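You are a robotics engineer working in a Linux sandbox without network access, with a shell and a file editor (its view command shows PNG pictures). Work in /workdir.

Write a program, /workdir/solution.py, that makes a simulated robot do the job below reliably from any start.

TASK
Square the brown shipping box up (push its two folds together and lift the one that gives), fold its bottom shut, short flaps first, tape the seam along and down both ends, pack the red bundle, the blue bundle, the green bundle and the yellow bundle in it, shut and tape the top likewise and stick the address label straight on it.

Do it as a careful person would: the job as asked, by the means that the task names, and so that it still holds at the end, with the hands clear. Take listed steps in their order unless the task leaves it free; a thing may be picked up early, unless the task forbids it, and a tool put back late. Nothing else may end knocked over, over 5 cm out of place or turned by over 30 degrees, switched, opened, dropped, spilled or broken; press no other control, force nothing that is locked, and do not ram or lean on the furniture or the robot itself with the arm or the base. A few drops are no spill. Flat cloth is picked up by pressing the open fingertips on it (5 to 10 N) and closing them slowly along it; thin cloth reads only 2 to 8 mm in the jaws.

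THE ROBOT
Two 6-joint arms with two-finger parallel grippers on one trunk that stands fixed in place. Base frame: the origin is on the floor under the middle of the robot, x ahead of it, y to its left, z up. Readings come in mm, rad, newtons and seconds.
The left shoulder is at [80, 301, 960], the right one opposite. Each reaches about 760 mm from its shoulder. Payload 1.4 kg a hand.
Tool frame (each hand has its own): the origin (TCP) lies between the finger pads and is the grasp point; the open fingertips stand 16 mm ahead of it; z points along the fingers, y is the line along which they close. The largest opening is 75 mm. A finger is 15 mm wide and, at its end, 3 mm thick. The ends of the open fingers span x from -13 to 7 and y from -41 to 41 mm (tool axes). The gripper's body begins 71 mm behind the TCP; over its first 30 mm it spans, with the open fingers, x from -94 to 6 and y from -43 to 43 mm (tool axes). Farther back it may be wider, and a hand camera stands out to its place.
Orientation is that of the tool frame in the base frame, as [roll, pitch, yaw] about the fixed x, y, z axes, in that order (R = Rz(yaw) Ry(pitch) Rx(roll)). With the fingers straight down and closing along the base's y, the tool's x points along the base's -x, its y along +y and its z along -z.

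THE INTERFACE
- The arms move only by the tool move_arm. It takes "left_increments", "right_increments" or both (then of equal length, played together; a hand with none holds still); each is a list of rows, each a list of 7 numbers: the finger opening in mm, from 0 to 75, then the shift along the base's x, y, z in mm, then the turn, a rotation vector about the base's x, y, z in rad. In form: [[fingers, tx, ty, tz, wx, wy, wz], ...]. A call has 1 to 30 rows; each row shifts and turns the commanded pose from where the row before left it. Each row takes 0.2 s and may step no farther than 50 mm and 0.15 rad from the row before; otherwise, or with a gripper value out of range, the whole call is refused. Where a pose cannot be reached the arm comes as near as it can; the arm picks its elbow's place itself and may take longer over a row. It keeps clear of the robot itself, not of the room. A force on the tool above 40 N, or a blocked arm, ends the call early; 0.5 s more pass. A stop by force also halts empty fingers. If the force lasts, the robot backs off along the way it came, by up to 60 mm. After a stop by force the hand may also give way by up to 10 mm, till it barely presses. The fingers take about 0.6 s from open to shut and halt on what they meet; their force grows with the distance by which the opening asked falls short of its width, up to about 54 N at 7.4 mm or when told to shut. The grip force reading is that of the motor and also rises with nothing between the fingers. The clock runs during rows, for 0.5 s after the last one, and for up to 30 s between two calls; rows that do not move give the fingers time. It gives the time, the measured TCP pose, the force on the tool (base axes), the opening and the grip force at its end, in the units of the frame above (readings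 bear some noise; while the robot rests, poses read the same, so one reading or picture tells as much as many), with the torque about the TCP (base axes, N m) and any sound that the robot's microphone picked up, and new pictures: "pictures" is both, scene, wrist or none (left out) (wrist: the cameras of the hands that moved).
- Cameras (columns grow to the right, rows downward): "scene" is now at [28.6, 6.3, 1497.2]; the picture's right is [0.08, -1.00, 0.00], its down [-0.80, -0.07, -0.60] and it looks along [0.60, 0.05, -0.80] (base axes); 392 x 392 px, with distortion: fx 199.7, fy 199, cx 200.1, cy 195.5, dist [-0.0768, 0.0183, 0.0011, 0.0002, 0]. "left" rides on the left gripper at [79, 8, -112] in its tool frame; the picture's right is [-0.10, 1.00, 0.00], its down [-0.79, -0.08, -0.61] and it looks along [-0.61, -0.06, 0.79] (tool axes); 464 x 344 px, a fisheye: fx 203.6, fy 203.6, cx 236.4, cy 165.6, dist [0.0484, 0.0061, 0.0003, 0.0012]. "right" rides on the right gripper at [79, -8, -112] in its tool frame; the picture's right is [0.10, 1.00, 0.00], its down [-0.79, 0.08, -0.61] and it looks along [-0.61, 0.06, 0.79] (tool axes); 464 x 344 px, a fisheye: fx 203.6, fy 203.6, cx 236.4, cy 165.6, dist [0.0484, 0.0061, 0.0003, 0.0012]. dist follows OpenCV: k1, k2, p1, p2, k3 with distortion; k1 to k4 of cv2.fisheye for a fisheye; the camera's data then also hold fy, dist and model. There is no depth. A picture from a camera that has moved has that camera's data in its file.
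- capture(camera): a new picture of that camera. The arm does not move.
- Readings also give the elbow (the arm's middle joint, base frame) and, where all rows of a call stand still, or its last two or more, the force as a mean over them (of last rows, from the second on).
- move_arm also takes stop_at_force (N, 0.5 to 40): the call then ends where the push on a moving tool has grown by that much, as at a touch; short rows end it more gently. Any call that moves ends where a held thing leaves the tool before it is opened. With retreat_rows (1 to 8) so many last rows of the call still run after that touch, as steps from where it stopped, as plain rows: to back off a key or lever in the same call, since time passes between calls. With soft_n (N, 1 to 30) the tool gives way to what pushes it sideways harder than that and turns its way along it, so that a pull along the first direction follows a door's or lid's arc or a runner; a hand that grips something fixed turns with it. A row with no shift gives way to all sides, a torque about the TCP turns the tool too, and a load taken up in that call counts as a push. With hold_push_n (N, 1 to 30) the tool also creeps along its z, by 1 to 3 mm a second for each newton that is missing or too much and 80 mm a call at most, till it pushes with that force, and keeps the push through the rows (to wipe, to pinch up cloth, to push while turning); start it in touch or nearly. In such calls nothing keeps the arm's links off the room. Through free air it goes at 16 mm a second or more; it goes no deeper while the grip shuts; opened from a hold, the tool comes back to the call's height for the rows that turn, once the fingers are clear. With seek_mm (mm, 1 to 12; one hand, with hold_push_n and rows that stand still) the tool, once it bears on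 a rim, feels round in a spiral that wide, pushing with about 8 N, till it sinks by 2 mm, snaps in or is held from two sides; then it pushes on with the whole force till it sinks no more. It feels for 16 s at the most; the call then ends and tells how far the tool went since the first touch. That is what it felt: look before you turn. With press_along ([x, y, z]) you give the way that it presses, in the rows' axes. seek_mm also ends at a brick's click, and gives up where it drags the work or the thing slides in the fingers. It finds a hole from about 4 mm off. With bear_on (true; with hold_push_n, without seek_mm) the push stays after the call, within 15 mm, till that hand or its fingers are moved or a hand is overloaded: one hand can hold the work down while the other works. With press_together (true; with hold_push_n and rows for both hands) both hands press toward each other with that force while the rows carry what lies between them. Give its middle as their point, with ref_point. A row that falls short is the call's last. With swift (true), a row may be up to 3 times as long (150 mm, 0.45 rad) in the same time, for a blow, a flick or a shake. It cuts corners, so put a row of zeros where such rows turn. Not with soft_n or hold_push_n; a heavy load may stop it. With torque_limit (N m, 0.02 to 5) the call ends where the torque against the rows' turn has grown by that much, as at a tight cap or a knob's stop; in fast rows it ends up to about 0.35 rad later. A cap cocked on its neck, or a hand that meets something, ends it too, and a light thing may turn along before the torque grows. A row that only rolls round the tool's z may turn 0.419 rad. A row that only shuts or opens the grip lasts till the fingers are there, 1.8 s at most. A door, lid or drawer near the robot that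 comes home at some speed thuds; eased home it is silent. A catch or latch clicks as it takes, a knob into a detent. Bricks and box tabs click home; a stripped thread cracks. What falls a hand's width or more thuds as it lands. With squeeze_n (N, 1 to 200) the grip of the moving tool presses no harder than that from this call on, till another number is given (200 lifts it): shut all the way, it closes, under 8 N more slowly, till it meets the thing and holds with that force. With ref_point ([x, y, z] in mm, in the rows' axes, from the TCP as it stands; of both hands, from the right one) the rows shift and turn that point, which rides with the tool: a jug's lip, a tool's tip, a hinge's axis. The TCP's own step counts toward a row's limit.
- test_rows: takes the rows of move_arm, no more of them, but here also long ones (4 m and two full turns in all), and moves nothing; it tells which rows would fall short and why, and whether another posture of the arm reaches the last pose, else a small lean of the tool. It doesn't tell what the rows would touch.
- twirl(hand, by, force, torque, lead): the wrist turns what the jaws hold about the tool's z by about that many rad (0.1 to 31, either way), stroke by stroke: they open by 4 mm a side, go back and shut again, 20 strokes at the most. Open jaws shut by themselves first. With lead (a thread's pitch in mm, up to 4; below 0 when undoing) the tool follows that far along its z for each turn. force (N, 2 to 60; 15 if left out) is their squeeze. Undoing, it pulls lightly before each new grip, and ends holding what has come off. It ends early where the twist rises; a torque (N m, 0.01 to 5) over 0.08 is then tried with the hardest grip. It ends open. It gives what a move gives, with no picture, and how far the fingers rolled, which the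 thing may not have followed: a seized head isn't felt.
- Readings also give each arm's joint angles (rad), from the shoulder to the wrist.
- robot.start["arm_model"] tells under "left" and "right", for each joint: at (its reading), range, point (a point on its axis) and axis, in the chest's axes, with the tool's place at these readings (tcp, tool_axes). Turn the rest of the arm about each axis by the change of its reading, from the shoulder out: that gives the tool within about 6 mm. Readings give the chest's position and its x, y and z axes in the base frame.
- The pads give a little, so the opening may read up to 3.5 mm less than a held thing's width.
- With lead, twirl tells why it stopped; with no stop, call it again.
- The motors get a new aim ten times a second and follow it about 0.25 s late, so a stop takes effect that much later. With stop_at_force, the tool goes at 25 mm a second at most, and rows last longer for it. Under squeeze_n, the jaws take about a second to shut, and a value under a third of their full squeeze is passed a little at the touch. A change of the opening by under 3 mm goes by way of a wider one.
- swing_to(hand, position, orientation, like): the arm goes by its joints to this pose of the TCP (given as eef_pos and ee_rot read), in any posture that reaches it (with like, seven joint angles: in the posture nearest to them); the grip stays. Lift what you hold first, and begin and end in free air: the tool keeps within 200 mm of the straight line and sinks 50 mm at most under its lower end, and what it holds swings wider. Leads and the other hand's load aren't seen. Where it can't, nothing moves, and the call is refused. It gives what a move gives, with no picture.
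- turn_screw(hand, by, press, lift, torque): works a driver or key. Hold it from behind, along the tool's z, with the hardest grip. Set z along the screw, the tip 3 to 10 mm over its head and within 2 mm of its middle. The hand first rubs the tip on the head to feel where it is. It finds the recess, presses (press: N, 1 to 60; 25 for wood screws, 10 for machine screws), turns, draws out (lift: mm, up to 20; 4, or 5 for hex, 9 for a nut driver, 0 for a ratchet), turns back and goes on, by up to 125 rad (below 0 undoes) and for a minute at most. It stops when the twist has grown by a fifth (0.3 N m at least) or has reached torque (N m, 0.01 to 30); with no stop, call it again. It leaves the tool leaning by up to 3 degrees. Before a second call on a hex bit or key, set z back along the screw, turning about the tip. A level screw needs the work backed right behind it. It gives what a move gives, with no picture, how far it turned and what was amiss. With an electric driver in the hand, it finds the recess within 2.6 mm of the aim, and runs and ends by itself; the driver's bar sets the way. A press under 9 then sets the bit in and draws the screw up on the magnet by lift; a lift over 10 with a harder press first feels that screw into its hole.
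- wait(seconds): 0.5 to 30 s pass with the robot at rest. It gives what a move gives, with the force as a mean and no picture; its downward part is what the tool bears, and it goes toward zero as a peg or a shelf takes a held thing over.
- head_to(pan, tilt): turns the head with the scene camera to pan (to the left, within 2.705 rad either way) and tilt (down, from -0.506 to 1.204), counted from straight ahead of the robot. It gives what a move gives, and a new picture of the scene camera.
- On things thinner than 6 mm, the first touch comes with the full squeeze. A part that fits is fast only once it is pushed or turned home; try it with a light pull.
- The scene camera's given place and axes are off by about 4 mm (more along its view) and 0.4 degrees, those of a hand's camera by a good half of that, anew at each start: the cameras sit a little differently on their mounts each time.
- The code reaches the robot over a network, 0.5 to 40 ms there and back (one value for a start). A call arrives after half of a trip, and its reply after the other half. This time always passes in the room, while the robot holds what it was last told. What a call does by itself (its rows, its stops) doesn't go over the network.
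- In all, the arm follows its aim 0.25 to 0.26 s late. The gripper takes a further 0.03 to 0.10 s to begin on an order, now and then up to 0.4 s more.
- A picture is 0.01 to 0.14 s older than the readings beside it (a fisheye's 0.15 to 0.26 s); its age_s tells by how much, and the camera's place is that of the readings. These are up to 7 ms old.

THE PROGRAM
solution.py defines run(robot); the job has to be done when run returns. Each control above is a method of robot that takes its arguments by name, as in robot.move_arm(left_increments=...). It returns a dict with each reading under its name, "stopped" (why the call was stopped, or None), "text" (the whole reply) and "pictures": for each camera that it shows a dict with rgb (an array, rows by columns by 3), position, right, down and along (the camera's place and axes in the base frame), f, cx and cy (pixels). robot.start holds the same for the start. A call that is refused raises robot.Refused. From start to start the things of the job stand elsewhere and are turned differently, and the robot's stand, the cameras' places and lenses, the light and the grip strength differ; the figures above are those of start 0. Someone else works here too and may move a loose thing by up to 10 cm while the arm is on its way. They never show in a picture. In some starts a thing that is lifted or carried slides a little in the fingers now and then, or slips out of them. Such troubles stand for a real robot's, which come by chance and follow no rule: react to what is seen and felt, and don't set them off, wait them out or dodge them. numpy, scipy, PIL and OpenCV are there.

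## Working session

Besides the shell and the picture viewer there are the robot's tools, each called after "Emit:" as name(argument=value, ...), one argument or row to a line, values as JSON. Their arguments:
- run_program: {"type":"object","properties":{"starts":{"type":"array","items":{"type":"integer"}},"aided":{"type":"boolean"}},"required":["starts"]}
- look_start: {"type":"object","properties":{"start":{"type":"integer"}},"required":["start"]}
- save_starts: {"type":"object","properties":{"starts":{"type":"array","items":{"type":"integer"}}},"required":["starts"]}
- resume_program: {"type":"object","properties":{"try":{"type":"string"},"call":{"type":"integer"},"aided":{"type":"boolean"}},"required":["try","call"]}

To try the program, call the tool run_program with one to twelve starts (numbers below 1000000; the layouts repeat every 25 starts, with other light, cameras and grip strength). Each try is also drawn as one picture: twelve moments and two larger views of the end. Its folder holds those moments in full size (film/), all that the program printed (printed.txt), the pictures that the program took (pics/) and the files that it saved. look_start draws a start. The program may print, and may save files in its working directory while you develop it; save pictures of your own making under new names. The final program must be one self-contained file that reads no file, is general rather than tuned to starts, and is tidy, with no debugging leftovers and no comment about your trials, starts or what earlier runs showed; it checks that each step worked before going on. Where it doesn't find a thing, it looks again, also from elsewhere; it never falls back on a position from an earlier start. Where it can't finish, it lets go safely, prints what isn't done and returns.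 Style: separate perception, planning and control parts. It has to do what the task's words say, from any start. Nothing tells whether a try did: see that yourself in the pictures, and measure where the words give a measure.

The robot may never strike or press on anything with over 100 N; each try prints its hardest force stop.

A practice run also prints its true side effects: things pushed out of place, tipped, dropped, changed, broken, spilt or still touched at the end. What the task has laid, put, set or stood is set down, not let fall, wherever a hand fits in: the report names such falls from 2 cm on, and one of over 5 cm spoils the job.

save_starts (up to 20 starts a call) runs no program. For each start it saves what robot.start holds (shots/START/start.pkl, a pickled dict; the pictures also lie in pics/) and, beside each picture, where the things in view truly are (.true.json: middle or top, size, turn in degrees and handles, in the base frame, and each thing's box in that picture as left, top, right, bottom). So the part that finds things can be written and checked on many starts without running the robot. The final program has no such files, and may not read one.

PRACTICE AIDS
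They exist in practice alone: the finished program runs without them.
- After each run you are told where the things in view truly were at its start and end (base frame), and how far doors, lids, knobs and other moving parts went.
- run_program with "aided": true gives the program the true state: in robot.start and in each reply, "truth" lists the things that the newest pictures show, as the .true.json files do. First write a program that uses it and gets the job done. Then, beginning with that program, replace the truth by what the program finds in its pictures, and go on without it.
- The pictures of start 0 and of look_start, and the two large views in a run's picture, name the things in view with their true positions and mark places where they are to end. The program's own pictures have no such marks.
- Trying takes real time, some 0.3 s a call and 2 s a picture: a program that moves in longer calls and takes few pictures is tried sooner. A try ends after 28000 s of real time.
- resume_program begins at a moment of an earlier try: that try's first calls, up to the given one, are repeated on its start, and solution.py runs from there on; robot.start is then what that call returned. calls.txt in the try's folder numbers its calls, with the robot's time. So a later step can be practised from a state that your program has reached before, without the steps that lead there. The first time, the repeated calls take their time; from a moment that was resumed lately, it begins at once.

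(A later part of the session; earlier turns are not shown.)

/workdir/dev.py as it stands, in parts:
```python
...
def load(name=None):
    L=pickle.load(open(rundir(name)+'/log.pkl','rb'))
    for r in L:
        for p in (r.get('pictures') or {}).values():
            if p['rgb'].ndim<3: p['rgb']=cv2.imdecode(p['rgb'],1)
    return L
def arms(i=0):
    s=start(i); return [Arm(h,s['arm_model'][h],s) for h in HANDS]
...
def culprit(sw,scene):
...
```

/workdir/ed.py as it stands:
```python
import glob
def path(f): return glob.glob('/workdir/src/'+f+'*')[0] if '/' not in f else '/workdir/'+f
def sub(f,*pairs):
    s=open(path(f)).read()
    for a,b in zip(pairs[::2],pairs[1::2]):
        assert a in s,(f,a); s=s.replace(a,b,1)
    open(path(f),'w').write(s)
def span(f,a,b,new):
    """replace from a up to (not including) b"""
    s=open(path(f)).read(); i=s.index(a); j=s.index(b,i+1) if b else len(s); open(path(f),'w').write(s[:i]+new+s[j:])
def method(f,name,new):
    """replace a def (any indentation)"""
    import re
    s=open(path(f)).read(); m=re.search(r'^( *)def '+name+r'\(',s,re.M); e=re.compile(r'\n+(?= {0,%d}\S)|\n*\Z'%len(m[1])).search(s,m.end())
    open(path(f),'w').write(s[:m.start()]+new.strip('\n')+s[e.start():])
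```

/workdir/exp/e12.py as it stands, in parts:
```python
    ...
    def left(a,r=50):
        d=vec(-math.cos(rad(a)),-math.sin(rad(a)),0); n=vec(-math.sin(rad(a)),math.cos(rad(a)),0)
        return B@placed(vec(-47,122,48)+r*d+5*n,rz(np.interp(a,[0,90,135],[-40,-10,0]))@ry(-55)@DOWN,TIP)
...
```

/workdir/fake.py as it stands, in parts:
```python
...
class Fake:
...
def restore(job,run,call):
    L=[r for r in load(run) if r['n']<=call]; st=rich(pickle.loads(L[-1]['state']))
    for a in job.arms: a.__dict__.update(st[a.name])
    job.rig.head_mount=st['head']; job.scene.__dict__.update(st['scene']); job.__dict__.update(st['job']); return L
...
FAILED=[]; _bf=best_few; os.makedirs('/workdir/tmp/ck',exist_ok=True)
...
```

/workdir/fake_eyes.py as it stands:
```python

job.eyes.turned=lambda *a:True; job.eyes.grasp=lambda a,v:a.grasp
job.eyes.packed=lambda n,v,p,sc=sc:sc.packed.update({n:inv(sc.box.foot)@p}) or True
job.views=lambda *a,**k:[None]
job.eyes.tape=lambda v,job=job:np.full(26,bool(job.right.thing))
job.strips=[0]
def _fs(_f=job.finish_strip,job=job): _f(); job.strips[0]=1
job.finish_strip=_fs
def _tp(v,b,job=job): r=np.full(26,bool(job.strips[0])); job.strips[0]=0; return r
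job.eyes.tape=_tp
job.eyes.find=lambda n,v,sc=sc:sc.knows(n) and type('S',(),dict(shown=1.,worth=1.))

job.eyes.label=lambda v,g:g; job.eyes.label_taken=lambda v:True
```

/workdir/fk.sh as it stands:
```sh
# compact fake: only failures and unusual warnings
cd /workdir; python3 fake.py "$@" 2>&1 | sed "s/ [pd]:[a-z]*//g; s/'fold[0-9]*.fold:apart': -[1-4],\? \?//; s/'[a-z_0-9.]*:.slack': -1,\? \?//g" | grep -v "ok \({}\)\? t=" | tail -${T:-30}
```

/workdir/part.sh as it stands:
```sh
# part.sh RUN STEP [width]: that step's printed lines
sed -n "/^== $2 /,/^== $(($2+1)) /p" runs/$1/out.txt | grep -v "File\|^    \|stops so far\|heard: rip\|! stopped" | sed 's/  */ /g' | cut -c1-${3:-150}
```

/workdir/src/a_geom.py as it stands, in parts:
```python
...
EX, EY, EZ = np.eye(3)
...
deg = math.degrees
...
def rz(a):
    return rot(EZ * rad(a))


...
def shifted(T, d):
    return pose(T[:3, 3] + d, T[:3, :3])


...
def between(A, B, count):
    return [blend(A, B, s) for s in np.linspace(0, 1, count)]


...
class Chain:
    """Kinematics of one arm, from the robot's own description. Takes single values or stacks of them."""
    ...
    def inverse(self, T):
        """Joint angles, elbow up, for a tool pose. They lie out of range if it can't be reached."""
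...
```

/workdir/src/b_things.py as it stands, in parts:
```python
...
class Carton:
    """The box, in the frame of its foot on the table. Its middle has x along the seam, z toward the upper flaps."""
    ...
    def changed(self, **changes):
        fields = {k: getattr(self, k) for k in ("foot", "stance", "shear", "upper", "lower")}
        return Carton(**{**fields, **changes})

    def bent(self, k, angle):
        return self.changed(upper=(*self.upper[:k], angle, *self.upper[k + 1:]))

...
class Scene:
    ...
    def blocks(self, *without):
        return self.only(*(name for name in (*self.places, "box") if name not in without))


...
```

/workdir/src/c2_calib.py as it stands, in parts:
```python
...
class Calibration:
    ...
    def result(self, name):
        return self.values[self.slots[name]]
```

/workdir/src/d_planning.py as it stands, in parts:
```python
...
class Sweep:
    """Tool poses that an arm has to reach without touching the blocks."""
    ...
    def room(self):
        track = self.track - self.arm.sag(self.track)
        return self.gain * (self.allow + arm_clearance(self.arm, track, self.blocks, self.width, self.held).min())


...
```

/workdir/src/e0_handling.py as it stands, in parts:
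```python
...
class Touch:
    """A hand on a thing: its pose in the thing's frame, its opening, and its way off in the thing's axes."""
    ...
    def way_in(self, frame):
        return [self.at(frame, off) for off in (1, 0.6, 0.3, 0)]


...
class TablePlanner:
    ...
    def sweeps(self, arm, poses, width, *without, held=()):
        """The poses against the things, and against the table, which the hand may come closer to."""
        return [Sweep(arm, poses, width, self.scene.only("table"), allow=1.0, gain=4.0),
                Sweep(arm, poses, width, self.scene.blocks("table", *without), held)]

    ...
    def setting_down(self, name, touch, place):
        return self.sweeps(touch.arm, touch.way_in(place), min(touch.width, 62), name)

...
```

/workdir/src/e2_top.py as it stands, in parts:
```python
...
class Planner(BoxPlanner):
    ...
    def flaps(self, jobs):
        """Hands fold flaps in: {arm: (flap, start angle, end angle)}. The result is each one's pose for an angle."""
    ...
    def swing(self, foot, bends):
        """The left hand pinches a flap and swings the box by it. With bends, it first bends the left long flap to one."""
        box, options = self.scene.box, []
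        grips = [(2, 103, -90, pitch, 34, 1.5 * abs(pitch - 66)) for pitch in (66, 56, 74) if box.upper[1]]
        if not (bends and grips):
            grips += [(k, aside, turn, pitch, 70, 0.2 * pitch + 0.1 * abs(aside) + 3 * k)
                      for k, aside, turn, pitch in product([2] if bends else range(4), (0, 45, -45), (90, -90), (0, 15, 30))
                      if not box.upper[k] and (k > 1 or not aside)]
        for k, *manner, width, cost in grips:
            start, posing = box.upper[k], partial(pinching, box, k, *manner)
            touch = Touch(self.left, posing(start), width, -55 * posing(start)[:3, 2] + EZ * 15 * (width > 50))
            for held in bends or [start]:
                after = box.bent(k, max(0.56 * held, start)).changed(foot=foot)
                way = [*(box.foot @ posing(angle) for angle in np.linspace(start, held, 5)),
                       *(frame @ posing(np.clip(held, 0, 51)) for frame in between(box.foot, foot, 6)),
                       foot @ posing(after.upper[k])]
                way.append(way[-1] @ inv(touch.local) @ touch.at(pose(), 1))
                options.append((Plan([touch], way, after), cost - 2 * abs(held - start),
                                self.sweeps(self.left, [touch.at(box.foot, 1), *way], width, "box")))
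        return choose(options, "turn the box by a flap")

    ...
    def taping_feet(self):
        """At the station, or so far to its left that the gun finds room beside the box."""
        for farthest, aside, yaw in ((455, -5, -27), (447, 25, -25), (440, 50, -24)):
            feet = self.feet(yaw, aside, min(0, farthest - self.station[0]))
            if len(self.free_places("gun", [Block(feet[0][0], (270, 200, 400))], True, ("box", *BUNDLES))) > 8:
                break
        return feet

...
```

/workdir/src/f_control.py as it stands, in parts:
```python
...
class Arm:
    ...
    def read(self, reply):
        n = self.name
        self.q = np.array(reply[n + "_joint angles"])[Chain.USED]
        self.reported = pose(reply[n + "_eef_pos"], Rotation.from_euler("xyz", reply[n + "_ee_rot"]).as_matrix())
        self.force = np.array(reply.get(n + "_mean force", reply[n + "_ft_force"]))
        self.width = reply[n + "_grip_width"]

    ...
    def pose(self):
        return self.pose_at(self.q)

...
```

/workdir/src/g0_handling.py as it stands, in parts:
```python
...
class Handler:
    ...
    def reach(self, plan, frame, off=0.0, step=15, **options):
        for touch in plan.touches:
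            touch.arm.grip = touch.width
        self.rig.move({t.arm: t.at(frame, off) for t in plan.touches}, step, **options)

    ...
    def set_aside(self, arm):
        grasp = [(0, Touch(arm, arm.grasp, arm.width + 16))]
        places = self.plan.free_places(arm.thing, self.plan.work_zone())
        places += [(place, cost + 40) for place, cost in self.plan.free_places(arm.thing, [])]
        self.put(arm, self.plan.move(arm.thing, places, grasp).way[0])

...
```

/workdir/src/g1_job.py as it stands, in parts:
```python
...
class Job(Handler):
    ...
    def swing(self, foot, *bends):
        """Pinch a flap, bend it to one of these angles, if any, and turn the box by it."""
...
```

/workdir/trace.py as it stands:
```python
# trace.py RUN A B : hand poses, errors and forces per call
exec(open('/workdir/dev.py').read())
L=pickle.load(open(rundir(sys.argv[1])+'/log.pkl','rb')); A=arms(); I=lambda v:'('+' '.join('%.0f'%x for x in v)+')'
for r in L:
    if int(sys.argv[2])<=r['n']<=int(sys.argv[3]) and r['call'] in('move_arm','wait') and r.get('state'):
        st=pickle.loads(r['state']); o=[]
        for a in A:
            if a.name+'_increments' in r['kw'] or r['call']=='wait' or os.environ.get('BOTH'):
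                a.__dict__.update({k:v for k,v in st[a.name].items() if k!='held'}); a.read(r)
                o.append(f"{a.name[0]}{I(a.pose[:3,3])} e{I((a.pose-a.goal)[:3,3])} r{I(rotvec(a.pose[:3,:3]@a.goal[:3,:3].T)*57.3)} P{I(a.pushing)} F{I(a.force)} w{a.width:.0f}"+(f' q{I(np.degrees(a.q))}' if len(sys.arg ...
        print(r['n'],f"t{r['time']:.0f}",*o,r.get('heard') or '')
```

View /workdir/runs/060_start25/film.png

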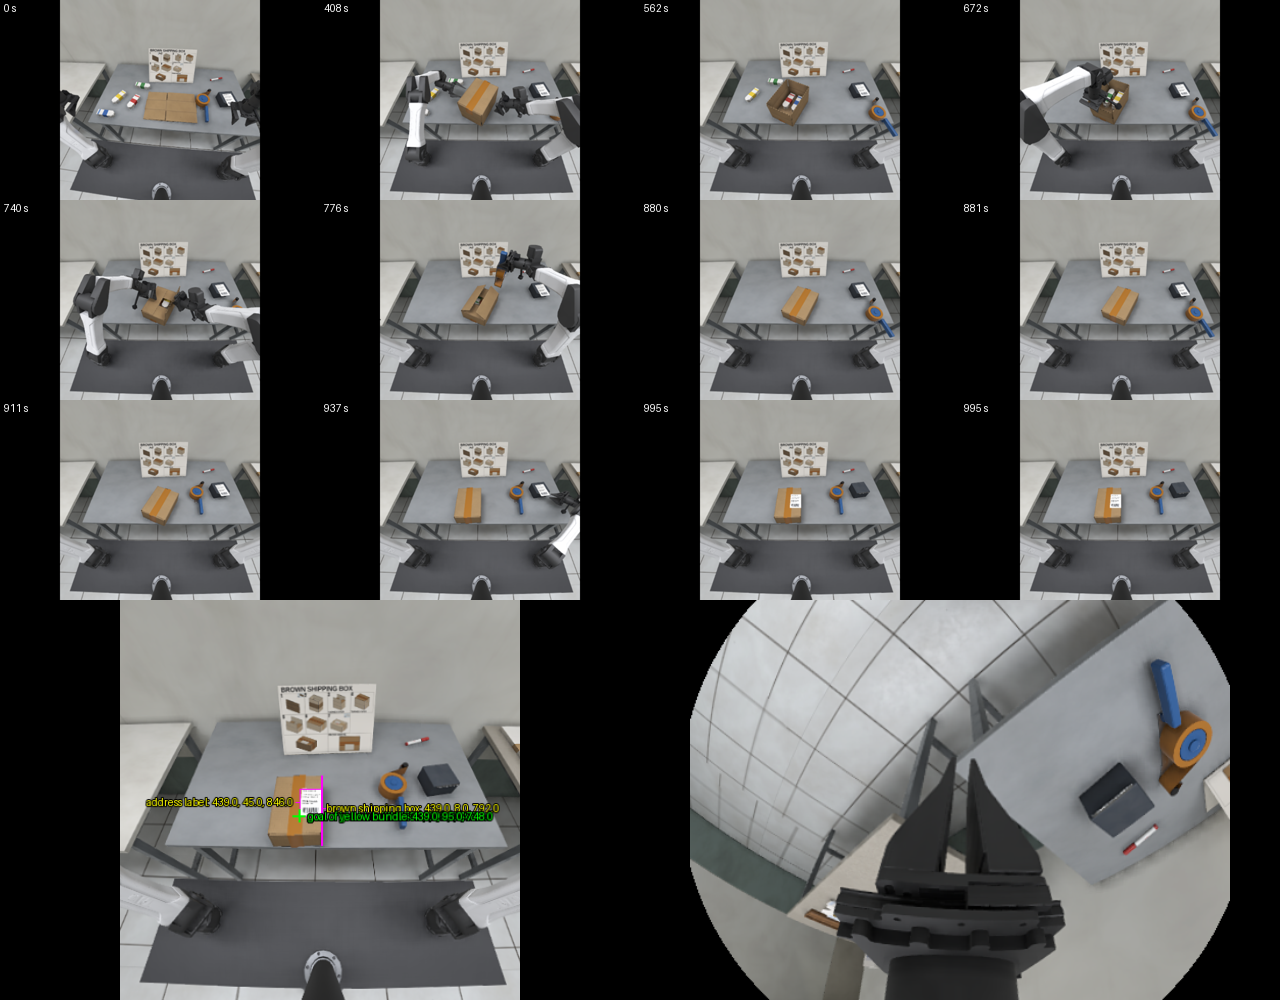

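```bash
cd /workdir && sh part.sh 060_start30 7 | cut -c1-170 | tail -22; grep -h " red " runs/060_start30/out.txt | cut -c1-100 | head; WHY=6 sh fk.sh 060_start30:308:7; sed -n 70,120p fake.py
```

```text
== 7 packing the red bundle [308] t=531
[310] see1 box [442 29] 2 moved1 tilt90
[311] see1 box [443 28] 2 moved1 tilt90
[313] see1 box NOT FOUND kb90 lw88
[316] see2 box [441 31] 2 moved4 err[3 4 2] kb90 fb90 lb90 rb90 tilt90
Trying again: there is no room or reach to draw the red bundle nearer.
[331] see1 box [425 79] -25 moved11 tilt90
Trying again: there is no room or reach to draw the red bundle nearer.
[336] see1 box [425 79] -26 moved0 tilt90
Traceback (most recent call last):
<run_path>.NoRoom: there is no room or reach to move the red bundle

During handling of the above exception, another exception occurred:

Traceback (most recent call last):
<run_path>.NoRoom: there is no room or reach to draw the red bundle nearer
END call 339 real 692 cpu 74
[56] see2 red [291 407] -168 moved98 err[-4 -1 -1] 
[57] see1 red [294 405] -165 moved3 err[-1 -3  2] 
[61] see2 red [291 406] -166 moved3 err[-4 -2  1] 
[73] see1 red [270 349] -154 moved27 err[-3 -6  0] 
== 7 packing the red bundle [308] t=531
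Trying again: there is no room or reach to draw the red bundle nearer.
Trying again: there is no room or reach to draw the red bundle nearer.
<run_path>.NoRoom: there is no room or reach to move the red bundle
<run_path>.NoRoom: there is no room or reach to draw the red bundle nearer
060_start30/0 FAIL 7 packing the red bundle: there is no room or reach to draw the red bundle nearer @approach79<shift153<pack368 box[425.  90.] -25
    left opt1 sweep0 -82 slack j6:-29@0 table:7@3/[ 6 33 16] box:-11@3/limb14
    left opt0 sweep0 -82 slack j6:-29@0 table:7@3/[ 6 39 16] box:-11@3/limb14
    left opt3 sweep1 -1 slack j6:17@0 table:7@3/[ 6 33 16] box:0@3/[-90  60 -55]
    left opt5 sweep1 -2 slack j6:8@0 table:7@3/[ 6 33 16] red:2@3/[  97    0 -127] box:-2@3/[-90  60 -55]
    left opt3 sweep0 -17 slack j6:-6@0 table:7@3/[ 6 33 16] box:-7@3/limb14
    left opt2 sweep0 -17 slack j6:-6@0 table:7@3/[ 6 39 16] box:-7@3/limb14
    left opt9 sweep0 -41 slack j3:21@3 table:7@3/[  6 -33  16] box:-2@3/[-49 -60 -55] body:-11@2/[  97   14 -127]
    left opt8 sweep0 -41 slack j3:21@3 table:7@3/[  6 -39  16] box:-2@0/[-57 -54 -25] body:-11@2/[  97   14 -127]
    left opt2 sweep1 -1 slack j6:5@0 table:7@3/[ 6 39 16] box:-1@3/[-90  66 -55]
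    left opt3 sweep1 -1 slack j6:5@0 table:7@3/[ 6 33 16] box:-1@3/[-90  60 -55]
    left opt280 sweep0 -4 slack j3:21@3 red:-2@1/[  6 -15  16] box:3@5/[-90 -12 -55] body:-4@1/[  97   14 -127]
    left opt260 sweep0 -4 slack j3:22@1 red:-2@1/[  6 -15  16] box:4@5/[-77 -45 -71] body:-4@1/[  97   14 -127]
     t=22 cpu=5
    if at: restore(job,at[0],int(at[1])); first=int(at[2]); i=at[0]; f.move_arm()
    for k,(what,step,*args) in enumerate(job.steps()):
        if first<=k<=last:
            pickle.dump(([a.__dict__ for a in job.arms],sc.__dict__,{k:v for k,v in job.__dict__.items() if not callable(v) and k not in('rig','left','right','scene','eyes','plan','arms')},{k:v for k,v in f.r.items() if k!='pictures'},f.t),open(ck(k),'wb'))
            try: step(*args)
            except Trouble as e:
                res=f'FAIL {k} {what}: {e} @'+'<'.join(x.name+str(x.lineno) for x in traceback.extract_tb(e.__traceback__)[:0:-1] if 'src/g' in x.filename)+f' box{sc.box.foot[:2,3].round()} {sc.box.yaw:.0f}'
                if 'room or reach' in str(e) and os.environ.get('WHY'):
                    for opts in FAILED[-int(os.environ['WHY']):]:
                        rank=sorted(((min(min(s.reach(),s.room()) for s in sw),n) for n,(_,_,sw) in enumerate(opts[:300])),reverse=True)
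                        for v,n in rank[:2]:
                            m,s=min(enumerate(opts[n][2]),key=lambda s:min(s[1].reach(),s[1].room())); res+=f'\n    {s.arm.name} opt{n} sweep{m} {v:.0f} '+culprit(s,sc)
                    res+='\n   '
                if 'free way' in str(e):
                    arm,a,b,o,op=ROUTES[-1]
                    for q in(a,b): res+=f'\n    {arm.name} {arm.pose_at(q)[:3,3].round()} q{np.degrees(q).round()} '+culprit(Sweep(arm,[arm.pose_at(q)],None,[],None),sc)+(f' apart {arms_apart(arm,q[None],o,op[None])}' if o else '')
                break
            if show==k: ims.append(topview(sc,what))
    print(f'{i}/{seed}',res,*log,warn or '',f't={f.t:.0f} cpu={time.process_time()-t0:.0f}',flush=True)
    if res!='ok': ims.append(topview(sc,'FAIL',dots=[a.outline(a.aimed)[0] for a in job.arms]))
    return job,(ims if len(ims)>1 else [])
FAILED=[]; _bf=best_few; os.makedirs('/workdir/tmp/ck',exist_ok=True)
_rt=route; ROUTES=[]
def route(arm,a,b,blocks,other=None,op=None):
    r=_rt(arm,a,b,blocks,other,op)
    if r is None: ROUTES.append((arm,a,b,other,op))
    return r
def best_few(o,*a):
    o=list(o); r=_bf(o,*a)
    if not r: FAILED.append(o); del FAILED[:-10]
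    return r
def one(a): return go(0,at=a.split(':'))[1] if ':' in a else go(*map(int,a.split('/')),show=int(os.environ.get('SHOW',-1)))[1]
if __name__=='__main__':
    import multiprocessing as mp
    ims=sum(mp.Pool(2).map(one,sys.argv[1:],1),[])
    if ims: save('a',grid(ims[-16:],4),.85)
```

```bash
cd /workdir && for s in 28 29 37; do sh part.sh 060_start$s 4 | cut -c1-170 | head -9; done; sh part.sh 060_start33 12 | cut -c1-150 | grep -v rip | head -30
```

```text
== 4 folding the bottom shut [105] t=172
[106] see1 box [466 -3] -82 moved1 err[ 1 -5 -2] lw87 tilt90
[107] see1 box [465 -3] -81 moved1 err[ 0 -5 -1] lw87 tilt90
[109] see1 box [467 -3] -83 moved2 err[ 3 -5 -3] lw87 tilt90
[115] see1 box [485 -5] -87 moved18 err[ 2 -3 0] kt5 lb96 lw88 rb106 tilt90
[117] see1 box [485 -8] -89 moved4 err[ 3 -6 -2] kt5 lb96 lw88 rb106 tilt90
Trying again: there is no room or reach to turn the box by a flap.
[120] see1 box [484 -7] -89 moved2 tilt90
[121] see1 box [484 -7] -88 moved0 tilt90
== 4 folding the bottom shut [141] t=212
[142] see1 box [474 1] -80 moved0 err[-2 4 1] lw87 tilt90
[143] see1 box [474 1] -80 moved0 err[-2 4 1] lw87 tilt90
[145] see1 box [474 1] -83 moved0 err[-2 4 -2] lw87 tilt90
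[151] see1 box [493 8] -86 moved20 err[-4 5 2] lb87 lw88 rb108 tilt90
[153] see1 box [494 3] -89 moved5 err[-2 1 -1] lb87 lw88 rb108 tilt90
Trying again: there is no room or reach to turn the box by a flap.
[156] see1 box [495 4] -89 moved1 tilt90
[157] see1 box [494 4] -89 moved1 tilt90
== 4 folding the bottom shut [141] t=207
[142] see1 box [463 -5] -82 moved1 err[0 3 1] lw89 tilt90
[143] see1 box [463 -5] -81 moved0 err[0 3 2] lw89 tilt90
[145] see1 box [464 -5] -81 moved1 err[1 3 2] lw89 tilt90
[150] see1 box [472 -4] -88 moved9 err[0 5 1] lb90 lw88 rb105 tilt90
[152] see1 box [473 -7] -88 moved3 err[1 2 1] lb90 lw88 rb105 tilt90
Trying again: there is no room or reach to turn the box by a flap.
[155] see1 box [476 -6] -88 moved3 tilt90
[156] see1 box [476 -6] -88 moved0 tilt90
== 12 taping the top [517] t=816
[519] see1 box [436 12] -27 moved2 tilt90
[520] tape ........................
[521] see1 box [433 14] -26 moved3 tilt90
[526] see2 gun [ 536 -304] -72 moved3 err[5 1 0] 
[534] see1 box [433 14] -28 moved0 err[ 2 -1 0] kt53 fb90 ft51 lb90 lt89 lw88 rt90 tilt90
[536] see1 box [434 15] -29 moved2 err[ 3 0 -1] kb90 kt53 ft51 lt89 rb90 rt90 tilt90
[540] see1 box [435 15] -28 moved1 err[4 0 0] kb90 kt90 fb90 ft88 rb90 rt90 tilt90
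 [563] ! heard: snap
Trying again: there is no room or reach to move the tape gun.
[569] see1 box [434 13] -27 moved3 tilt90
[570] tape ########################
[571] see1 box [435 13] -27 moved1 tilt90
[573] see1 box [436 13] -27 moved1 err[ 5 -2 1] kt90 fb90 ft90 lb90 lt90 lw88 rt90 tilt90
[575] see1 box [437 15] -28 moved2 err[6 0 0] kb90 kt90 ft90 lt90 rb90 rt90 tilt90
[579] see1 box [436 15] -27 moved1 err[5 0 1] kb90 kt90 fb90 ft90 rb90 rt90 tilt90
 [602] ! heard: snap
Trying again: there is no room or reach to move the tape gun.
[608] see1 box [436 12] -27 moved2 tilt90
[609] tape ########################
[610] see1 box [434 13] -26 moved2 tilt90
[612] see1 box [436 13] -27 moved1 err[ 5 -2 1] kt90 fb90 ft90 lb90 lt90 lw88 rt90 tilt90
[614] see1 box [436 15] -28 moved2 err[6 0 0] kb90 kt90 ft90 lt90 rb90 rt90 tilt90
[618] see1 box [435 15] -27 moved1 err[5 0 1] kb90 kt90 fb90 ft90 rb90 rt90 tilt90
 [641] ! heard: snap
[651] see1 box [436 13] -27 moved2 tilt90
[652] tape ########################
[653] t=1158.7 12: box[392.0, -63.0, 792.0] yaw152.0 tilt90
== 13 sticking the label on [653] t=1159
```

```bash
cd /workdir && cat src/e1_box.py | sed -n 1,119p; cat > tmp/sw.py <<'E'
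import sys; sys.argv=['x']; __name__='x'
exec(open('/workdir/fake.py').read())
def jobat(run,call):
    f=Fake(); job=Job(f); f.rig=job.rig; restore(job,run,call); return job
def why(sc,n=3,k=-1):
    opts=FAILED[k]; rank=sorted(((min(min(s.reach(),s.room()) for s in sw),n) for n,(_,_,sw) in enumerate(opts[:300])),reverse=True)
    for v,n in rank[:n]:
        m,s=min(enumerate(opts[n][2]),key=lambda s:min(s[1].reach(),s[1].room())); print(f'    {s.arm.name} opt{n} sweep{m} {v:.0f} '+culprit(s,sc))
E
cp tmp/sw.py jb.py; cat >> tmp/sw.py <<'E'
for run,c in(('060_start28',117),('060_start29',153),('060_start37',152)):
    job=jobat(run,c)
    try: job.plan.swing(job.plan.taping_feet[0][0],(72,69,66,62)); print('ok')
    except NoRoom: why(job.scene,4)
job=jobat('060_start33',565)
try: job.set_aside(job.right)
except NoRoom: print(len(FAILED[-1])); why(job.scene)
E
python3 tmp/sw.py
```

```text
# ============================================================================
# Planning: squaring and turning the box
# ============================================================================
FOLD_STOP = placed((-20, 207, -1), rx(-40) @ DOWN, TIP)     # the shut left hand at the flat box's left fold
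FOLD_FINGER = vec(0, -OPEN / 2, 16)                         # the right hand's fingertip behind the right fold


def fold_lift(shear, up=0.0):
    """The open right hand astride the right fold, in the flat box's frame, when the box is raised to that shear."""
    c, s = math.cos(rad(shear)), math.sin(rad(shear))
    point = (np.interp(shear, (30, 90), (-20, -8)), -35 - 170 * c - 4 * s,
             up + 170 * s - np.interp(shear, (14, 40), (5, 13)))
    return placed(point, ry(-np.interp(shear, (30, 90), (0, 30))) @ rx(13) @ DOWN, FOLD_FINGER)


class BoxPlanner(TablePlanner):
    """Adds what is done to the box as a whole."""

    def squaring(self):
        return Plan([Touch(self.left, shifted(FOLD_STOP, EY * 10), SHUT, (0, 5, 60)),
                     Touch(self.right, shifted(fold_lift(Carton.FLAT), EY * -10), OPEN, (0, 0, 70))])

    def squaring_place(self):
        """Where the flat box is best squared up."""
        now, fixed = self.scene.box.foot, self.scene.only(*self.FIXED)
        nearest = max(440, self.scene.places["table"][0, 3] + 100)
        options = []
        for x, y, yaw in product((0, 20, 40), range(-80, 101, 20), (0, 8)):
            foot = pose((nearest + x, y, TABLE), rz(yaw))
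            room = clearance(apply(np.array(between(now, foot, 6)), footprint(FLAT_BOX.parts)), 0, fixed)
            if room[1:].min() > min(room[0] - 1, 10):
                options.append((foot, 0.02 * gap(now, foot)[0] + 0.03 * (x + abs(y + 20)) + 0.3 * yaw, [
                    Sweep(self.left, [foot @ FOLD_STOP], SHUT, fixed),
                    Sweep(self.right, [foot @ fold_lift(a) for a in (2, 30, 60, 90, 115, 138)], OPEN, fixed)]))
        return choose(options, "square the box up")

    @property
    def folding_place(self):
        return pose((max(self.station[0], 458), -5, TABLE), rz(-81))

    def work_zone(self):
        """The part of the table that the box and the hands need once it is square."""
        return [Drum(self.station, (350, 350, 200)), Block(self.station + (20, 0, 0), (180, 480, 200)),
                Block(self.folding_place, (265, 195, 200))]

    def squaring_zone(self, foot):
        flat = [Block(frame, (290, 425, 200)) for frame in between(self.scene.box.foot, foot, 5)[1:]]
        hands = [Block(foot @ pose((-15, 265, 0)), (220, 120, 200)), Block(foot @ pose((0, -235, 0)), (180, 60, 200))]
        return flat + hands + self.turning_zone(foot @ FLAT_BOX.raised(90).foot)

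    @staticmethod
    def turning_zone(foot):
        return [Block(foot @ pose((-20, 0, 0)), (115, 630, 200))]

    def slide(self, foot):
        """Both hands press on the flat box and draw it to a place."""
        now = self.scene.box.foot
        way = between(now, foot, 5)

        def options(arm):
            for x, y, pitch, turn in product((0, -35), (110, 150), (20, 28, GRIPPING), (0, -25 * arm.side)):
                point = (x, y * arm.side, 11 - 3 * arm.side * y / 205)
                touch = Touch(arm, placed(point, rz(turn) @ ry(-pitch) @ DOWN, NAIL), 40)
                poses = [touch.at(now, 1), *(touch.at(frame) for frame in way), touch.at(foot, 1)]
                yield touch, 0.05 * (pitch + abs(x)), self.sweeps(arm, poses, touch.width, "box")

        return Plan([choose(options(arm), "slide the flat box") for arm in (self.left, self.right)], way[1:])

    def feet(self, yaw, aside=0.0, ahead=0.0):
        """Places at and about the station, with their costs."""
        return [(pose(self.station + (x + ahead, y + aside, 0), rz(yaw)), 0.2 * math.hypot(x, y))
                for x, y in ((0, 0), (-20, 0), (20, 0), (0, -30), (0, 30))]

    def turn(self, angle, feet):
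        for _, plan in sorted(self.turns(self.scene.box, angle, feet), key=lambda o: -o[0]):
            return plan
        raise NoRoom("there is no room or reach to turn the box")

    def turning_feet(self, ends):
        """Where the box could stand for a quarter turn."""
        return [(foot, cost) for foot, cost in self.feet(0) + self.feet(0, aside=70)
                if any(self.turns(self.scene.box.changed(foot=foot), 90, ends))]

    def turns(self, box, angle, feet):
        """Ways (merit, plan) to squeeze the box, tip it away from the robot by the angle, and set it on a foot.

        The hands take it near the side that goes up, so that it hangs right even if it pivots on the fingertips.
        """
        depth, half, _ = np.abs(box.stance) @ (box.LENGTH, box.WIDTH, box.HEIGHT - box.CARD) / 2
        middle = apply(box.middle, EZ * 13.5 * ((box.lower == box.SHUT) * 2.3 - (box.upper == box.SHUT)))
        if angle:
            middle -= (min(60, depth - 15), 0, 4)
        shares = np.linspace(0, 1, 7)
        for (foot, cost), pivot in product(feet, (0, 10, 20) if angle else [0]):
            boxes = [box.changed(foot=blend(box.foot, foot, s), stance=ry(angle * s) @ box.stance) for s in shares]
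            resting = [b.foot @ b.middle @ inv(box.middle) @ placed(middle, ry(-pivot * s), middle)
                       for b, s in zip(boxes, shares)]
            way = [box.foot, *(shifted(frame, EZ * 14 * (angle > 0)) for frame in resting), resting[-1]]
            best = [best_few(self.squeezes(arm, middle + EY * half * arm.side, way, angle), 1)
                    for arm in (self.left, self.right)]
            room = clearance(apply(np.array(way[2:]), footprint(box.parts)), 0, self.scene.blocks("box", "table")).min()
            if all(best) and room > 3:
                (a, left), (b, right) = best[0][0], best[1][0]
                yield min(a, b, room) - cost - pivot / 2, Plan([left, right], way[1:], boxes[-1].settled())

    def squeezes(self, arm, point, way, angle):
        manners = [(pitch, -EX, NAIL, abs(pitch - 23)) for pitch in (10, 15, 19, 23, 27, 33, 42, 55)]
        if not angle:
            manners += [(pitch, EX, KNUCKLE, 0) for pitch in (30, 45, 60, 75, 90)]
        for slant, (pitch, camera, edge, cost) in product((20, 27, GRIPPING, 44)[:3 if angle else 4], manners):
            fingers = (math.sin(rad(slant)), -arm.side * math.cos(rad(slant)), 0)
            axes = ry(pitch) @ rx(3 * arm.side * (angle > 0)) @ aim(fingers, camera)
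            touch = Touch(arm, placed(point, axes, edge), 20 if angle else 66, (0, 30 * arm.side, 0))
            poses = [touch.at(way[0], 1), *(touch.at(frame) for frame in way), touch.at(way[-1], 1)]
            yield touch, 0.1 * (abs(slant - 31) + (cost if angle else 90 - pitch)) + 12 * (slant > GRIPPING), [
                *self.sweeps(arm, poses, touch.width, "box"),
                Sweep(arm, poses[1:2], touch.width, self.scene.only("box"), allow=ROOMY)]


    left opt11 sweep0 -12 slack j3:-20@0 box:-2@5/[  6 -28  -4]
    left opt10 sweep0 -12 slack j3:-20@0 box:-2@10/[  6 -20  16]
    left opt9 sweep0 -12 slack j3:-20@0 box:-2@10/[  6 -20  16]
    left opt8 sweep0 -12 slack j3:-20@0 box:-2@2/[ 6 17 16]
    left opt11 sweep0 -48 slack j3:-36@0 box:-2@5/[  6 -28  -4]
    left opt10 sweep0 -48 slack j3:-36@0 box:-2@12/[-13  17  16]
    left opt9 sweep0 -48 slack j3:-36@0 box:-2@9/[-29 -17 -14]
    left opt8 sweep0 -48 slack j3:-36@0 box:-2@2/[ 6 17 16]
    left opt11 sweep0 0 slack j4:0@0 box:-2@5/[  6 -28  -4]
    left opt10 sweep0 0 slack j4:0@0 box:-2@2/[ 6 17 -4]
    left opt9 sweep0 0 slack j4:0@0 box:-2@2/[ 6 17  6]
    left opt8 sweep0 0 slack j4:0@0 box:-2@2/[ 6 17 16]
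250
    right opt36 sweep0 3 slack j4:41@0 table:-3@3/[-13 -22  16]
    right opt42 sweep0 3 slack j3:39@3 table:-2@3/[-13  22  16]
    right opt6 sweep0 3 slack j3:39@3 table:-2@3/[-13 -22  16]
```

```bash
cd /workdir && cp jb.py tmp/sw.py; cat >> tmp/sw.py <<'E'
job=jobat('060_start28',117); P=job.plan; box0=job.scene.box; foot=P.taping_feet[0][0]; print(foot[:3,3], box0.upper)
for x,y,yaw in((460,-5,-81),(475,-5,-88),(495,3,-89),(460,-5,-89),(495,0,-81),(445,0,-75)):
    box=box0.changed(foot=pose((x,y,740),rz(yaw))); print(x,y,yaw)
    for pitch in(36,46,56,66,74,82):
        posing=partial(pinching,box,2,103,-90,pitch); o=[]
        for held in(72,62):
            after=box.bent(2,.56*held)
            way=[box.foot@shifted(posing(0),-55*posing(0)[:3,2]),*(box.foot@posing(a) for a in np.linspace(0,held,5)),*(f@posing(51) for f in between(box.foot,foot,6)),foot@posing(.56*held),foot@shifted(posing(.56*held),-55*posing(.56*held)[:3,2])]
            s=Sweep(job.left,way,34); q=s.track; c=job.left.chain; sl=np.minimum(q-c.lo,c.hi-q); i,j=np.unravel_index(sl.argmin(),sl.shape); o.append(f'h{held} j{j+1}@{i}:{deg(sl.min()):.0f}')
        print('   ',pitch,*o)
E
python3 tmp/sw.py; grep -h -A6 "^== 4 \|^== 11 " runs/060*/out.txt | grep -v "^--" | head -0; python3 - <<'E'
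import re,glob
for f in sorted(glob.glob('/workdir/runs/060*/out.txt')):
    t=open(f).read()
    for k in('4','11'):
        m=re.search(r'== %s .*?(?===|\Z)'%k,t,re.S)
        if m:
            l=re.findall(r'see\d box (\[.*?\] -?\d+) moved',m[0]); l=[x for x in l if int(x.split()[-1])<-60]
            print(f[-14:-8],k,l[0] if l else '', '->', l[-1] if l else '')
E
```

```text
[435.  20. 740.] (88, 88, 0, 0)
460 -5 -81
    36 h72 j3@0:-18 h62 j3@0:-18
    46 h72 j4@0:11 h62 j4@0:11
    56 h72 j4@0:22 h62 j4@0:22
    66 h72 j3@9:20 h62 j3@9:20
    74 h72 j3@13:14 h62 j3@13:15
    82 h72 j3@13:5 h62 j3@13:5
475 -5 -88
    36 h72 j3@0:-53 h62 j3@0:-53
    46 h72 j3@0:-42 h62 j3@0:-42
    56 h72 j3@0:-28 h62 j3@0:-28
    66 h72 j4@0:2 h62 j4@0:2
    74 h72 j4@0:9 h62 j4@0:9
    82 h72 j3@13:5 h62 j3@13:5
495 3 -89
    36 h72 j3@0:-64 h62 j3@0:-64
    46 h72 j3@0:-56 h62 j3@0:-56
    56 h72 j3@0:-48 h62 j3@0:-48
    66 h72 j3@0:-40 h62 j3@0:-40
    74 h72 j3@0:-35 h62 j3@0:-35
    82 h72 j3@0:-36 h62 j3@0:-36
460 -5 -89
    36 h72 j3@0:-48 h62 j3@0:-48
    46 h72 j3@0:-36 h62 j3@0:-36
    56 h72 j3@0:-16 h62 j3@0:-16
    66 h72 j4@0:4 h62 j4@0:4
    74 h72 j4@0:8 h62 j4@0:8
    82 h72 j3@13:5 h62 j4@0:5
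495 0 -81
    36 h72 j3@0:-47 h62 j3@0:-47
    46 h72 j3@0:-28 h62 j3@0:-28
    56 h72 j4@0:12 h62 j4@0:12
    66 h72 j3@10:21 h62 j3@10:21
    74 h72 j3@13:14 h62 j3@13:15
    82 h72 j3@13:5 h62 j3@13:5
445 0 -75
    36 h72 j4@0:13 h62 j4@0:13
    46 h72 j3@5:22 h62 j4@0:25
    56 h72 j3@5:20 h62 j3@5:26
    66 h72 j4@5:17 h62 j3@9:19
    74 h72 j4@5:13 h62 j3@9:14
    82 h72 j3@13:5 h62 j3@13:5
tart25 4 [462  -6] -80 -> [470  -7] -87
tart25 11 [460  -6] -80 -> [463  -7] -83
tart27 4 [463  -5] -80 -> [471  -3] -82
tart27 11 [467  -2] -80 -> [470  -3] -81
tart28 4 [466  -3] -82 -> [464  -9] -83
tart28 11 [459  -4] -80 -> [464  -8] -81
tart29 4 [474   1] -80 -> [476  -7] -83
tart29 11 [467  -3] -81 -> [471  -5] -82
tart30 4 [420  28] -80 -> [473   2] -85
tart31 4 [467  -5] -81 -> [476  -6] -87
tart31 11 [460  -5] -80 -> [466  -6] -82
tart32 4 [441  27] -80 -> [471   4] -83
tart32 11 [460  -4] -81 -> [462  -5] -82
tart33 4 [476  -6] -81 -> [486  -7] -85
tart33 11 [473   2] -77 -> [476   1] -78
tart34 4 [463  -3] -82 -> [471  -2] -86
tart34 11 [462  -2] -78 -> [467  -4] -81
tart35 4 [428  25] -79 -> [467  -2] -83
tart35 11 [458  -3] -80 -> [465  -5] -83
tart36 4 [465 -11] -80 -> [473  -9] -83
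tart36 11 [463  -5] -79 -> [464  -8] -80
tart37 4 [463  -5] -82 -> [464  -7] -83
tart37 11 [458  -5] -81 -> [464  -8] -83
```

```bash
cd /workdir && python3 - <<'E'
exec(open('ed.py').read())
sub('e2','''        for k, *manner, width, cost in grips:
            start, posing = box.upper[k], partial(pinching, box, k, *manner)
            touch = Touch(self.left, posing(start), width, -55 * posing(start)[:3, 2] + EZ * 15 * (width > 50))
''','''        for (k, *manner, width, cost), (back, up) in product(grips, ((55, 0), (15, 48))):
            start, posing = box.upper[k], partial(pinching, box, k, *manner)
            touch = Touch(self.left, posing(start), width, EZ * (up + 15 * (width > 50)) - back * posing(start)[:3, 2])
''','cost - 2 * abs(held - start),','cost + 0.15 * up - 2 * abs(held - start),')
sub('e0','''        return self.sweeps(touch.arm, touch.way_in(place), min(touch.width, 62), name)''','''        return [Sweep(touch.arm, touch.way_in(place), min(touch.width, 62), self.scene.blocks("table", name))]''')
E
cp jb.py tmp/sw.py; cat >> tmp/sw.py <<'E'
job=jobat('060_start28',117); P=job.plan; box0=job.scene.box; foot=P.taping_feet[0][0]
for yaw in(-70,-74,-78,-82,-86,-90,-94):
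    o=[]
    for x,y in((420,25),(435,0),(450,-5),(465,-5),(480,-5),(495,0),(510,0)):
        job.scene.box=box0.changed(foot=pose((x,y,740),rz(yaw)))
        try: p=P.swing(foot,(72,69,66,62)); s='%2.0f'%(p.result.upper[2]/.56)+'u'*int(p.touches[0].away[2]>45)
        except NoRoom: s='--'
        job.scene.box=job.scene.box.changed(upper=Carton.OPEN)
        try: P.flaps({job.left:(1,-8,152),job.right:(0,-8,152)}); s+='F'
        except NoRoom: s+='-'
        o.append(f'{s:5}')
    print(yaw,*o)
E
python3 tmp/sw.py; sh part.sh 060_start28 7 | cut -c1-170 | head -22; python3 trace.py 060_start28 290 301
```

```text
-70 72F   72F   72F   72F   72F   72F   72F  
-74 72F   72F   72F   72F   72F   72F   72F  
-78 72F   72F   72F   72F   72F   72F   72F  
-82 72F   72F   72F   72F   72F   72F   72F  
-86 72F   72F   72F   72F   72F   72F   --F  
-90 72uF  72F   72uF  72uF  --F   --F   --F  
-94 --F   --F   --F   --F   --F   --F   --F  
== 7 packing the red bundle [270] t=481
[272] see1 box [440 22] -3 moved0 tilt90
[273] see1 box [440 22] -3 moved0 tilt90
[275] see1 box NOT FOUND kb90 kt4 fb90 lb92 rb90
[278] see2 box [444 20] -2 moved4 err[ 0 -9 1] kb90 kt4 fb90 rb90 tilt90
[287] see1 red NOT FOUND 
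[293] see2 red [428 455] 175 moved2 err[-2 -5 0] 
 [299] STOP stopped in row 1 (left hand): the force on the tool passed its limit at 40 N (the readings are from after the stop); the commanded pose is
Trying again: the robot stopped a move (stopped in row 1 (left hand): the force on the tool passed its limit at 40 N (the readings are from after the 
[304] see1 box [424 84] -25 moved6 tilt90
[305] see1 red [441 365] -157 moved91 err[3 0 1] 
[309] see2 red [442 366] -159 moved1 err[ 4 1 -1] 
[317] see1 box [428 85] -25 moved4 err[-3 -8 2] kb90 kt4 lb91 lw88 tilt90
[329] t=556.9 7: kbf=90 ktf=4 kw=92 box[395.0, 14.0, 792.0] yaw153.0 tilt90 ftf=-0 lbf=90 ltf=1 lw=88 rtf=-1 rw=88
== 8 packing the blue bundle [329] t=557
290 t513 l(423 451 838) e(-0 -3 -1) r(-1 1 -0) P(0 0 0) F(1 1 2) w69 
292 t514 l(424 451 839) e(1 -2 -1) r(-0 0 -0) P(0 0 0) F(0 -0 1) w69 r(196 -558 1000) e(-4 2 -0) r(0 0 -0) P(0 0 0) F(1 -2 1) w20 
294 t515 l(424 452 839) e(-0 -4 -1) r(-0 0 -1) P(0 0 0) F(-4 -1 0) w69 
295 t516 l(426 453 840) e(2 -2 1) r(-0 -0 -0) P(0 0 0) F(-3 -2 1) w69 
296 t517 l(425 455 840) e(1 -0 1) r(-0 -0 -0) P(0 0 0) F(-1 -1 0) w69 
297 t518 l(430 456 789) e(-3 1 23) r(-1 1 -0) P(0 0 0) F(-5 0 16) w69 
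298 t519 l(431 455 787) e(-3 1 21) r(-1 0 0) P(0 0 0) F(-7 2 27) w69 
299 t520 l(449 461 758) e(0 0 0) r(0 0 0) P(0 0 0) F(-1 0 6) w72 
300 t522 l(448 463 756) e(-1 2 -2) r(0 0 0) P(0 0 0) F(-6 1 18) w75 r(197 -558 1000) e(0 0 -0) r(-0 -0 -0) P(0 0 0) F(-0 1 -1) w34 
```

```bash
cd /workdir && sed -n '/^class Chain/,$p' src/a_geom.py; cp jb.py tmp/sw.py; cat >> tmp/sw.py <<'E'
for run,c,h,row in(('060_start29',393,'left',13),('060_start35',221,'right',22),('059_start1',661,'left',5)):
    job=jobat(run,c-1); a=job.rig.arms[h]; r=[r for r in load(run) if r['n']==c][0]; T=a.told; print(run,len(r['kw'][h+'_increments']),a.thing,np.degrees(a.chain.lo),np.degrees(a.chain.hi))
    for i,x in enumerate(r['kw'][h+'_increments']):
        T=pose(T[:3,3]+x[1:4],Rotation.from_rotvec(x[4:]).as_matrix()@T[:3,:3])
        if abs(i+1-row)<=2 or i==0: print('  ',i+1,T[:3,3].round(),np.degrees(a.chain.inverse(T)).round())
    print('   got',np.degrees(np.array(r[h+'_joint angles'])[Chain.USED]).round())
E
python3 tmp/sw.py
```

```text
class Chain:
    """Kinematics of one arm, from the robot's own description. Takes single values or stacks of them."""
    USED = [0, 1, 3, 4, 5, 6]

    def __init__(self, model, chest):
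        at, points, axes = (np.array(model[k])[self.USED] for k in ("at", "point", "axis"))
        self.lo, self.hi = np.array(model["range"])[self.USED].T
        self.lo[2] = 0.34  # the robot won't stretch its elbow any farther
        self.sense = np.sign(axes[0, 2])
        self.base = vec(*points[0, :2], points[1, 2]) + chest
        self.shoulder = np.linalg.norm(points[1, :2] - points[0, :2])
        self.upper, self.fore = np.linalg.norm(points[2:4] - points[1:3], axis=1)
        self.crank = at[1] + at[2] - math.acos((points[3, 2] - points[2, 2]) / self.fore)
        wrist = points[4] + axes[4] * (axes[4] @ (points[3] - points[4]))
        self.knuckle = np.linalg.norm(wrist - points[3])
        self.tcp = np.array(model["tool_axes"]) @ (model["tcp"] - wrist) * (1, 0, 1)

    def forward(self, q):
        """Tool pose, and a point on and the direction of each joint axis."""
        q = np.moveaxis(np.asarray(q, float), -1, 0)[..., None]
        out = np.cos(q[0]) * EX + self.sense * np.sin(q[0]) * EY
        side = np.cos(q[0]) * EY - self.sense * np.sin(q[0]) * EX

        def leaning(angle):
            return np.sin(angle) * out + np.cos(angle) * EZ

        pitch = q[1] + q[2] + q[3]
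        ahead, under = leaning(pitch), leaning(pitch + np.pi / 2)
        z = np.sin(q[4]) * ahead + self.sense * np.cos(q[4]) * side
        across = np.sin(q[4]) * side - self.sense * np.cos(q[4]) * ahead
        c, s = np.cos(q[5]), self.sense * np.sin(q[5])
        R = np.stack([c * under + s * across, c * across - s * under, z], -1)
        links = [0 * out, self.shoulder * out, self.upper * leaning(q[1]),
                 self.fore * leaning(q[1] + q[2] - self.crank), self.knuckle * ahead, 0 * out]
        points = self.base + np.cumsum(np.stack(links, -2), -2)
        T = np.zeros(R.shape[:-2] + (4, 4))
        T[..., :3, :3], T[..., :3, 3], T[..., 3, 3] = R, points[..., 5, :] + R @ self.tcp, 1
        axes = [self.sense * EZ + 0 * out, side, side, side, self.sense * under, self.sense * z]
        return T, points, np.stack(axes, -2)

    def inverse(self, T):
        """Joint angles, elbow up, for a tool pose. They lie out of range if it can't be reached."""
        x, z = T[..., :3, 0], T[..., :3, 2]
        wrist = T[..., :3, 3] - T[..., :3, :3] @ self.tcp - self.base
        turn = np.arctan2(wrist[..., 1], wrist[..., 0])

        def in_plane(v):
            c, s = np.cos(turn), np.sin(turn)
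            return v[..., 2] + 1j * (c * v[..., 0] + s * v[..., 1]), c * v[..., 1] - s * v[..., 0]

        (z_in, z_side), (x_in, x_side) = in_plane(z), in_plane(x)
        pitch = np.angle(-z_in) + np.pi
        span = in_plane(wrist)[0] - 1j * self.shoulder - self.knuckle * np.exp(1j * pitch)
        c = (np.abs(span) ** 2 - self.upper ** 2 - self.fore ** 2) / (2 * self.upper * self.fore)
        bend = np.arccos(np.clip(c, -1, 1)) - np.sqrt(2 * np.maximum(c - 1, 0))
        bent = np.maximum(bend, self.lo[2] - self.crank)
        lean = np.angle(span / (self.upper + self.fore * np.exp(1j * bent)))
        swivel = np.arccos(np.clip(self.sense * z_side, -1, 1))
        roll = np.arctan2(self.sense * x_side, np.sin(swivel) * (x_in * np.exp(-1j * pitch)).imag)
        return np.stack([self.sense * turn, lean, bend + self.crank, pitch - lean - bent - self.crank, swivel, roll], -1)

    def slack(self, q):
        """How far (rad) the joints stay inside their ranges. A nearly straight elbow's last bit gives little reach."""
        bend = q[..., 2] - self.crank
        stretch = bend * np.abs(bend) - (self.lo[2] - self.crank) ** 2
        spare = np.minimum(q - self.lo, self.hi - q)
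        spare[..., 2] = np.minimum(stretch, self.hi[2] - q[..., 2])
        return spare.min(-1)


060_start29 17 blue [-148.    -88.     19.48  -88.      2.   -118.  ] [173. 118. 175.  88. 178. 118.]
   1 [530. 514. 888.] [-25.  56.  42.  76.  75. -91.]
   11 [ 510.  126. 1051.] [20. 46. 23. 85. 85. -8.]
   12 [ 491.   90. 1067.] [25. 45. 22. 86. 86. -0.]
   13 [ 469.   55. 1084.] [29. 44. 20. 87. 87.  8.]
   14 [ 479.   48. 1053.] [29. 42. 30. 79. 88.  8.]
   15 [ 483.   45. 1026.] [30. 41. 39. 73. 88.  8.]
   got [28. 48. 20. 78. 86.  4.]
060_start35 28 gun [-148.    -88.     19.48  -88.      2.   -118.  ] [173. 118. 175.  88. 178. 118.]
   1 [ 155.   24. 1140.] [ 97. -29. 128.   2. 135. -27.]
   20 [ 619. -272. 1050.] [  14.   52.   26.   78.  113. -102.]
   21 [ 620. -301. 1014.] [  10.   57.   22.   81.  113. -104.]
   22 [ 616. -331.  975.] [   7.   62.   20.   85.  112. -106.]
   23 [ 624. -325.  936.] [   8.   62.   30.   76.  112. -105.]
   24 [ 625. -320.  902.] [   8.   61.   38.   69.  112. -104.]
   got [  10.   57.   23.   80.  110. -103.]
059_start1 5 None [-148.    -88.     19.48  -88.      2.   -118.  ] [173. 118. 175.  88. 178. 118.]
   1 [ 196.  588. 1006.] [-63.  16.  79.  80.  90. -14.]
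   3 [ 195.  609. 1016.] [-65.  21.  70.  84.  90. -15.]
   4 [ 195.  620. 1021.] [-65.  24.  65.  87.  90. -16.]
   5 [ 196.  636. 1026.] [-66.  27.  59.  88.  90. -17.]
   got [-65.  25.  63.  87.  89. -16.]
```

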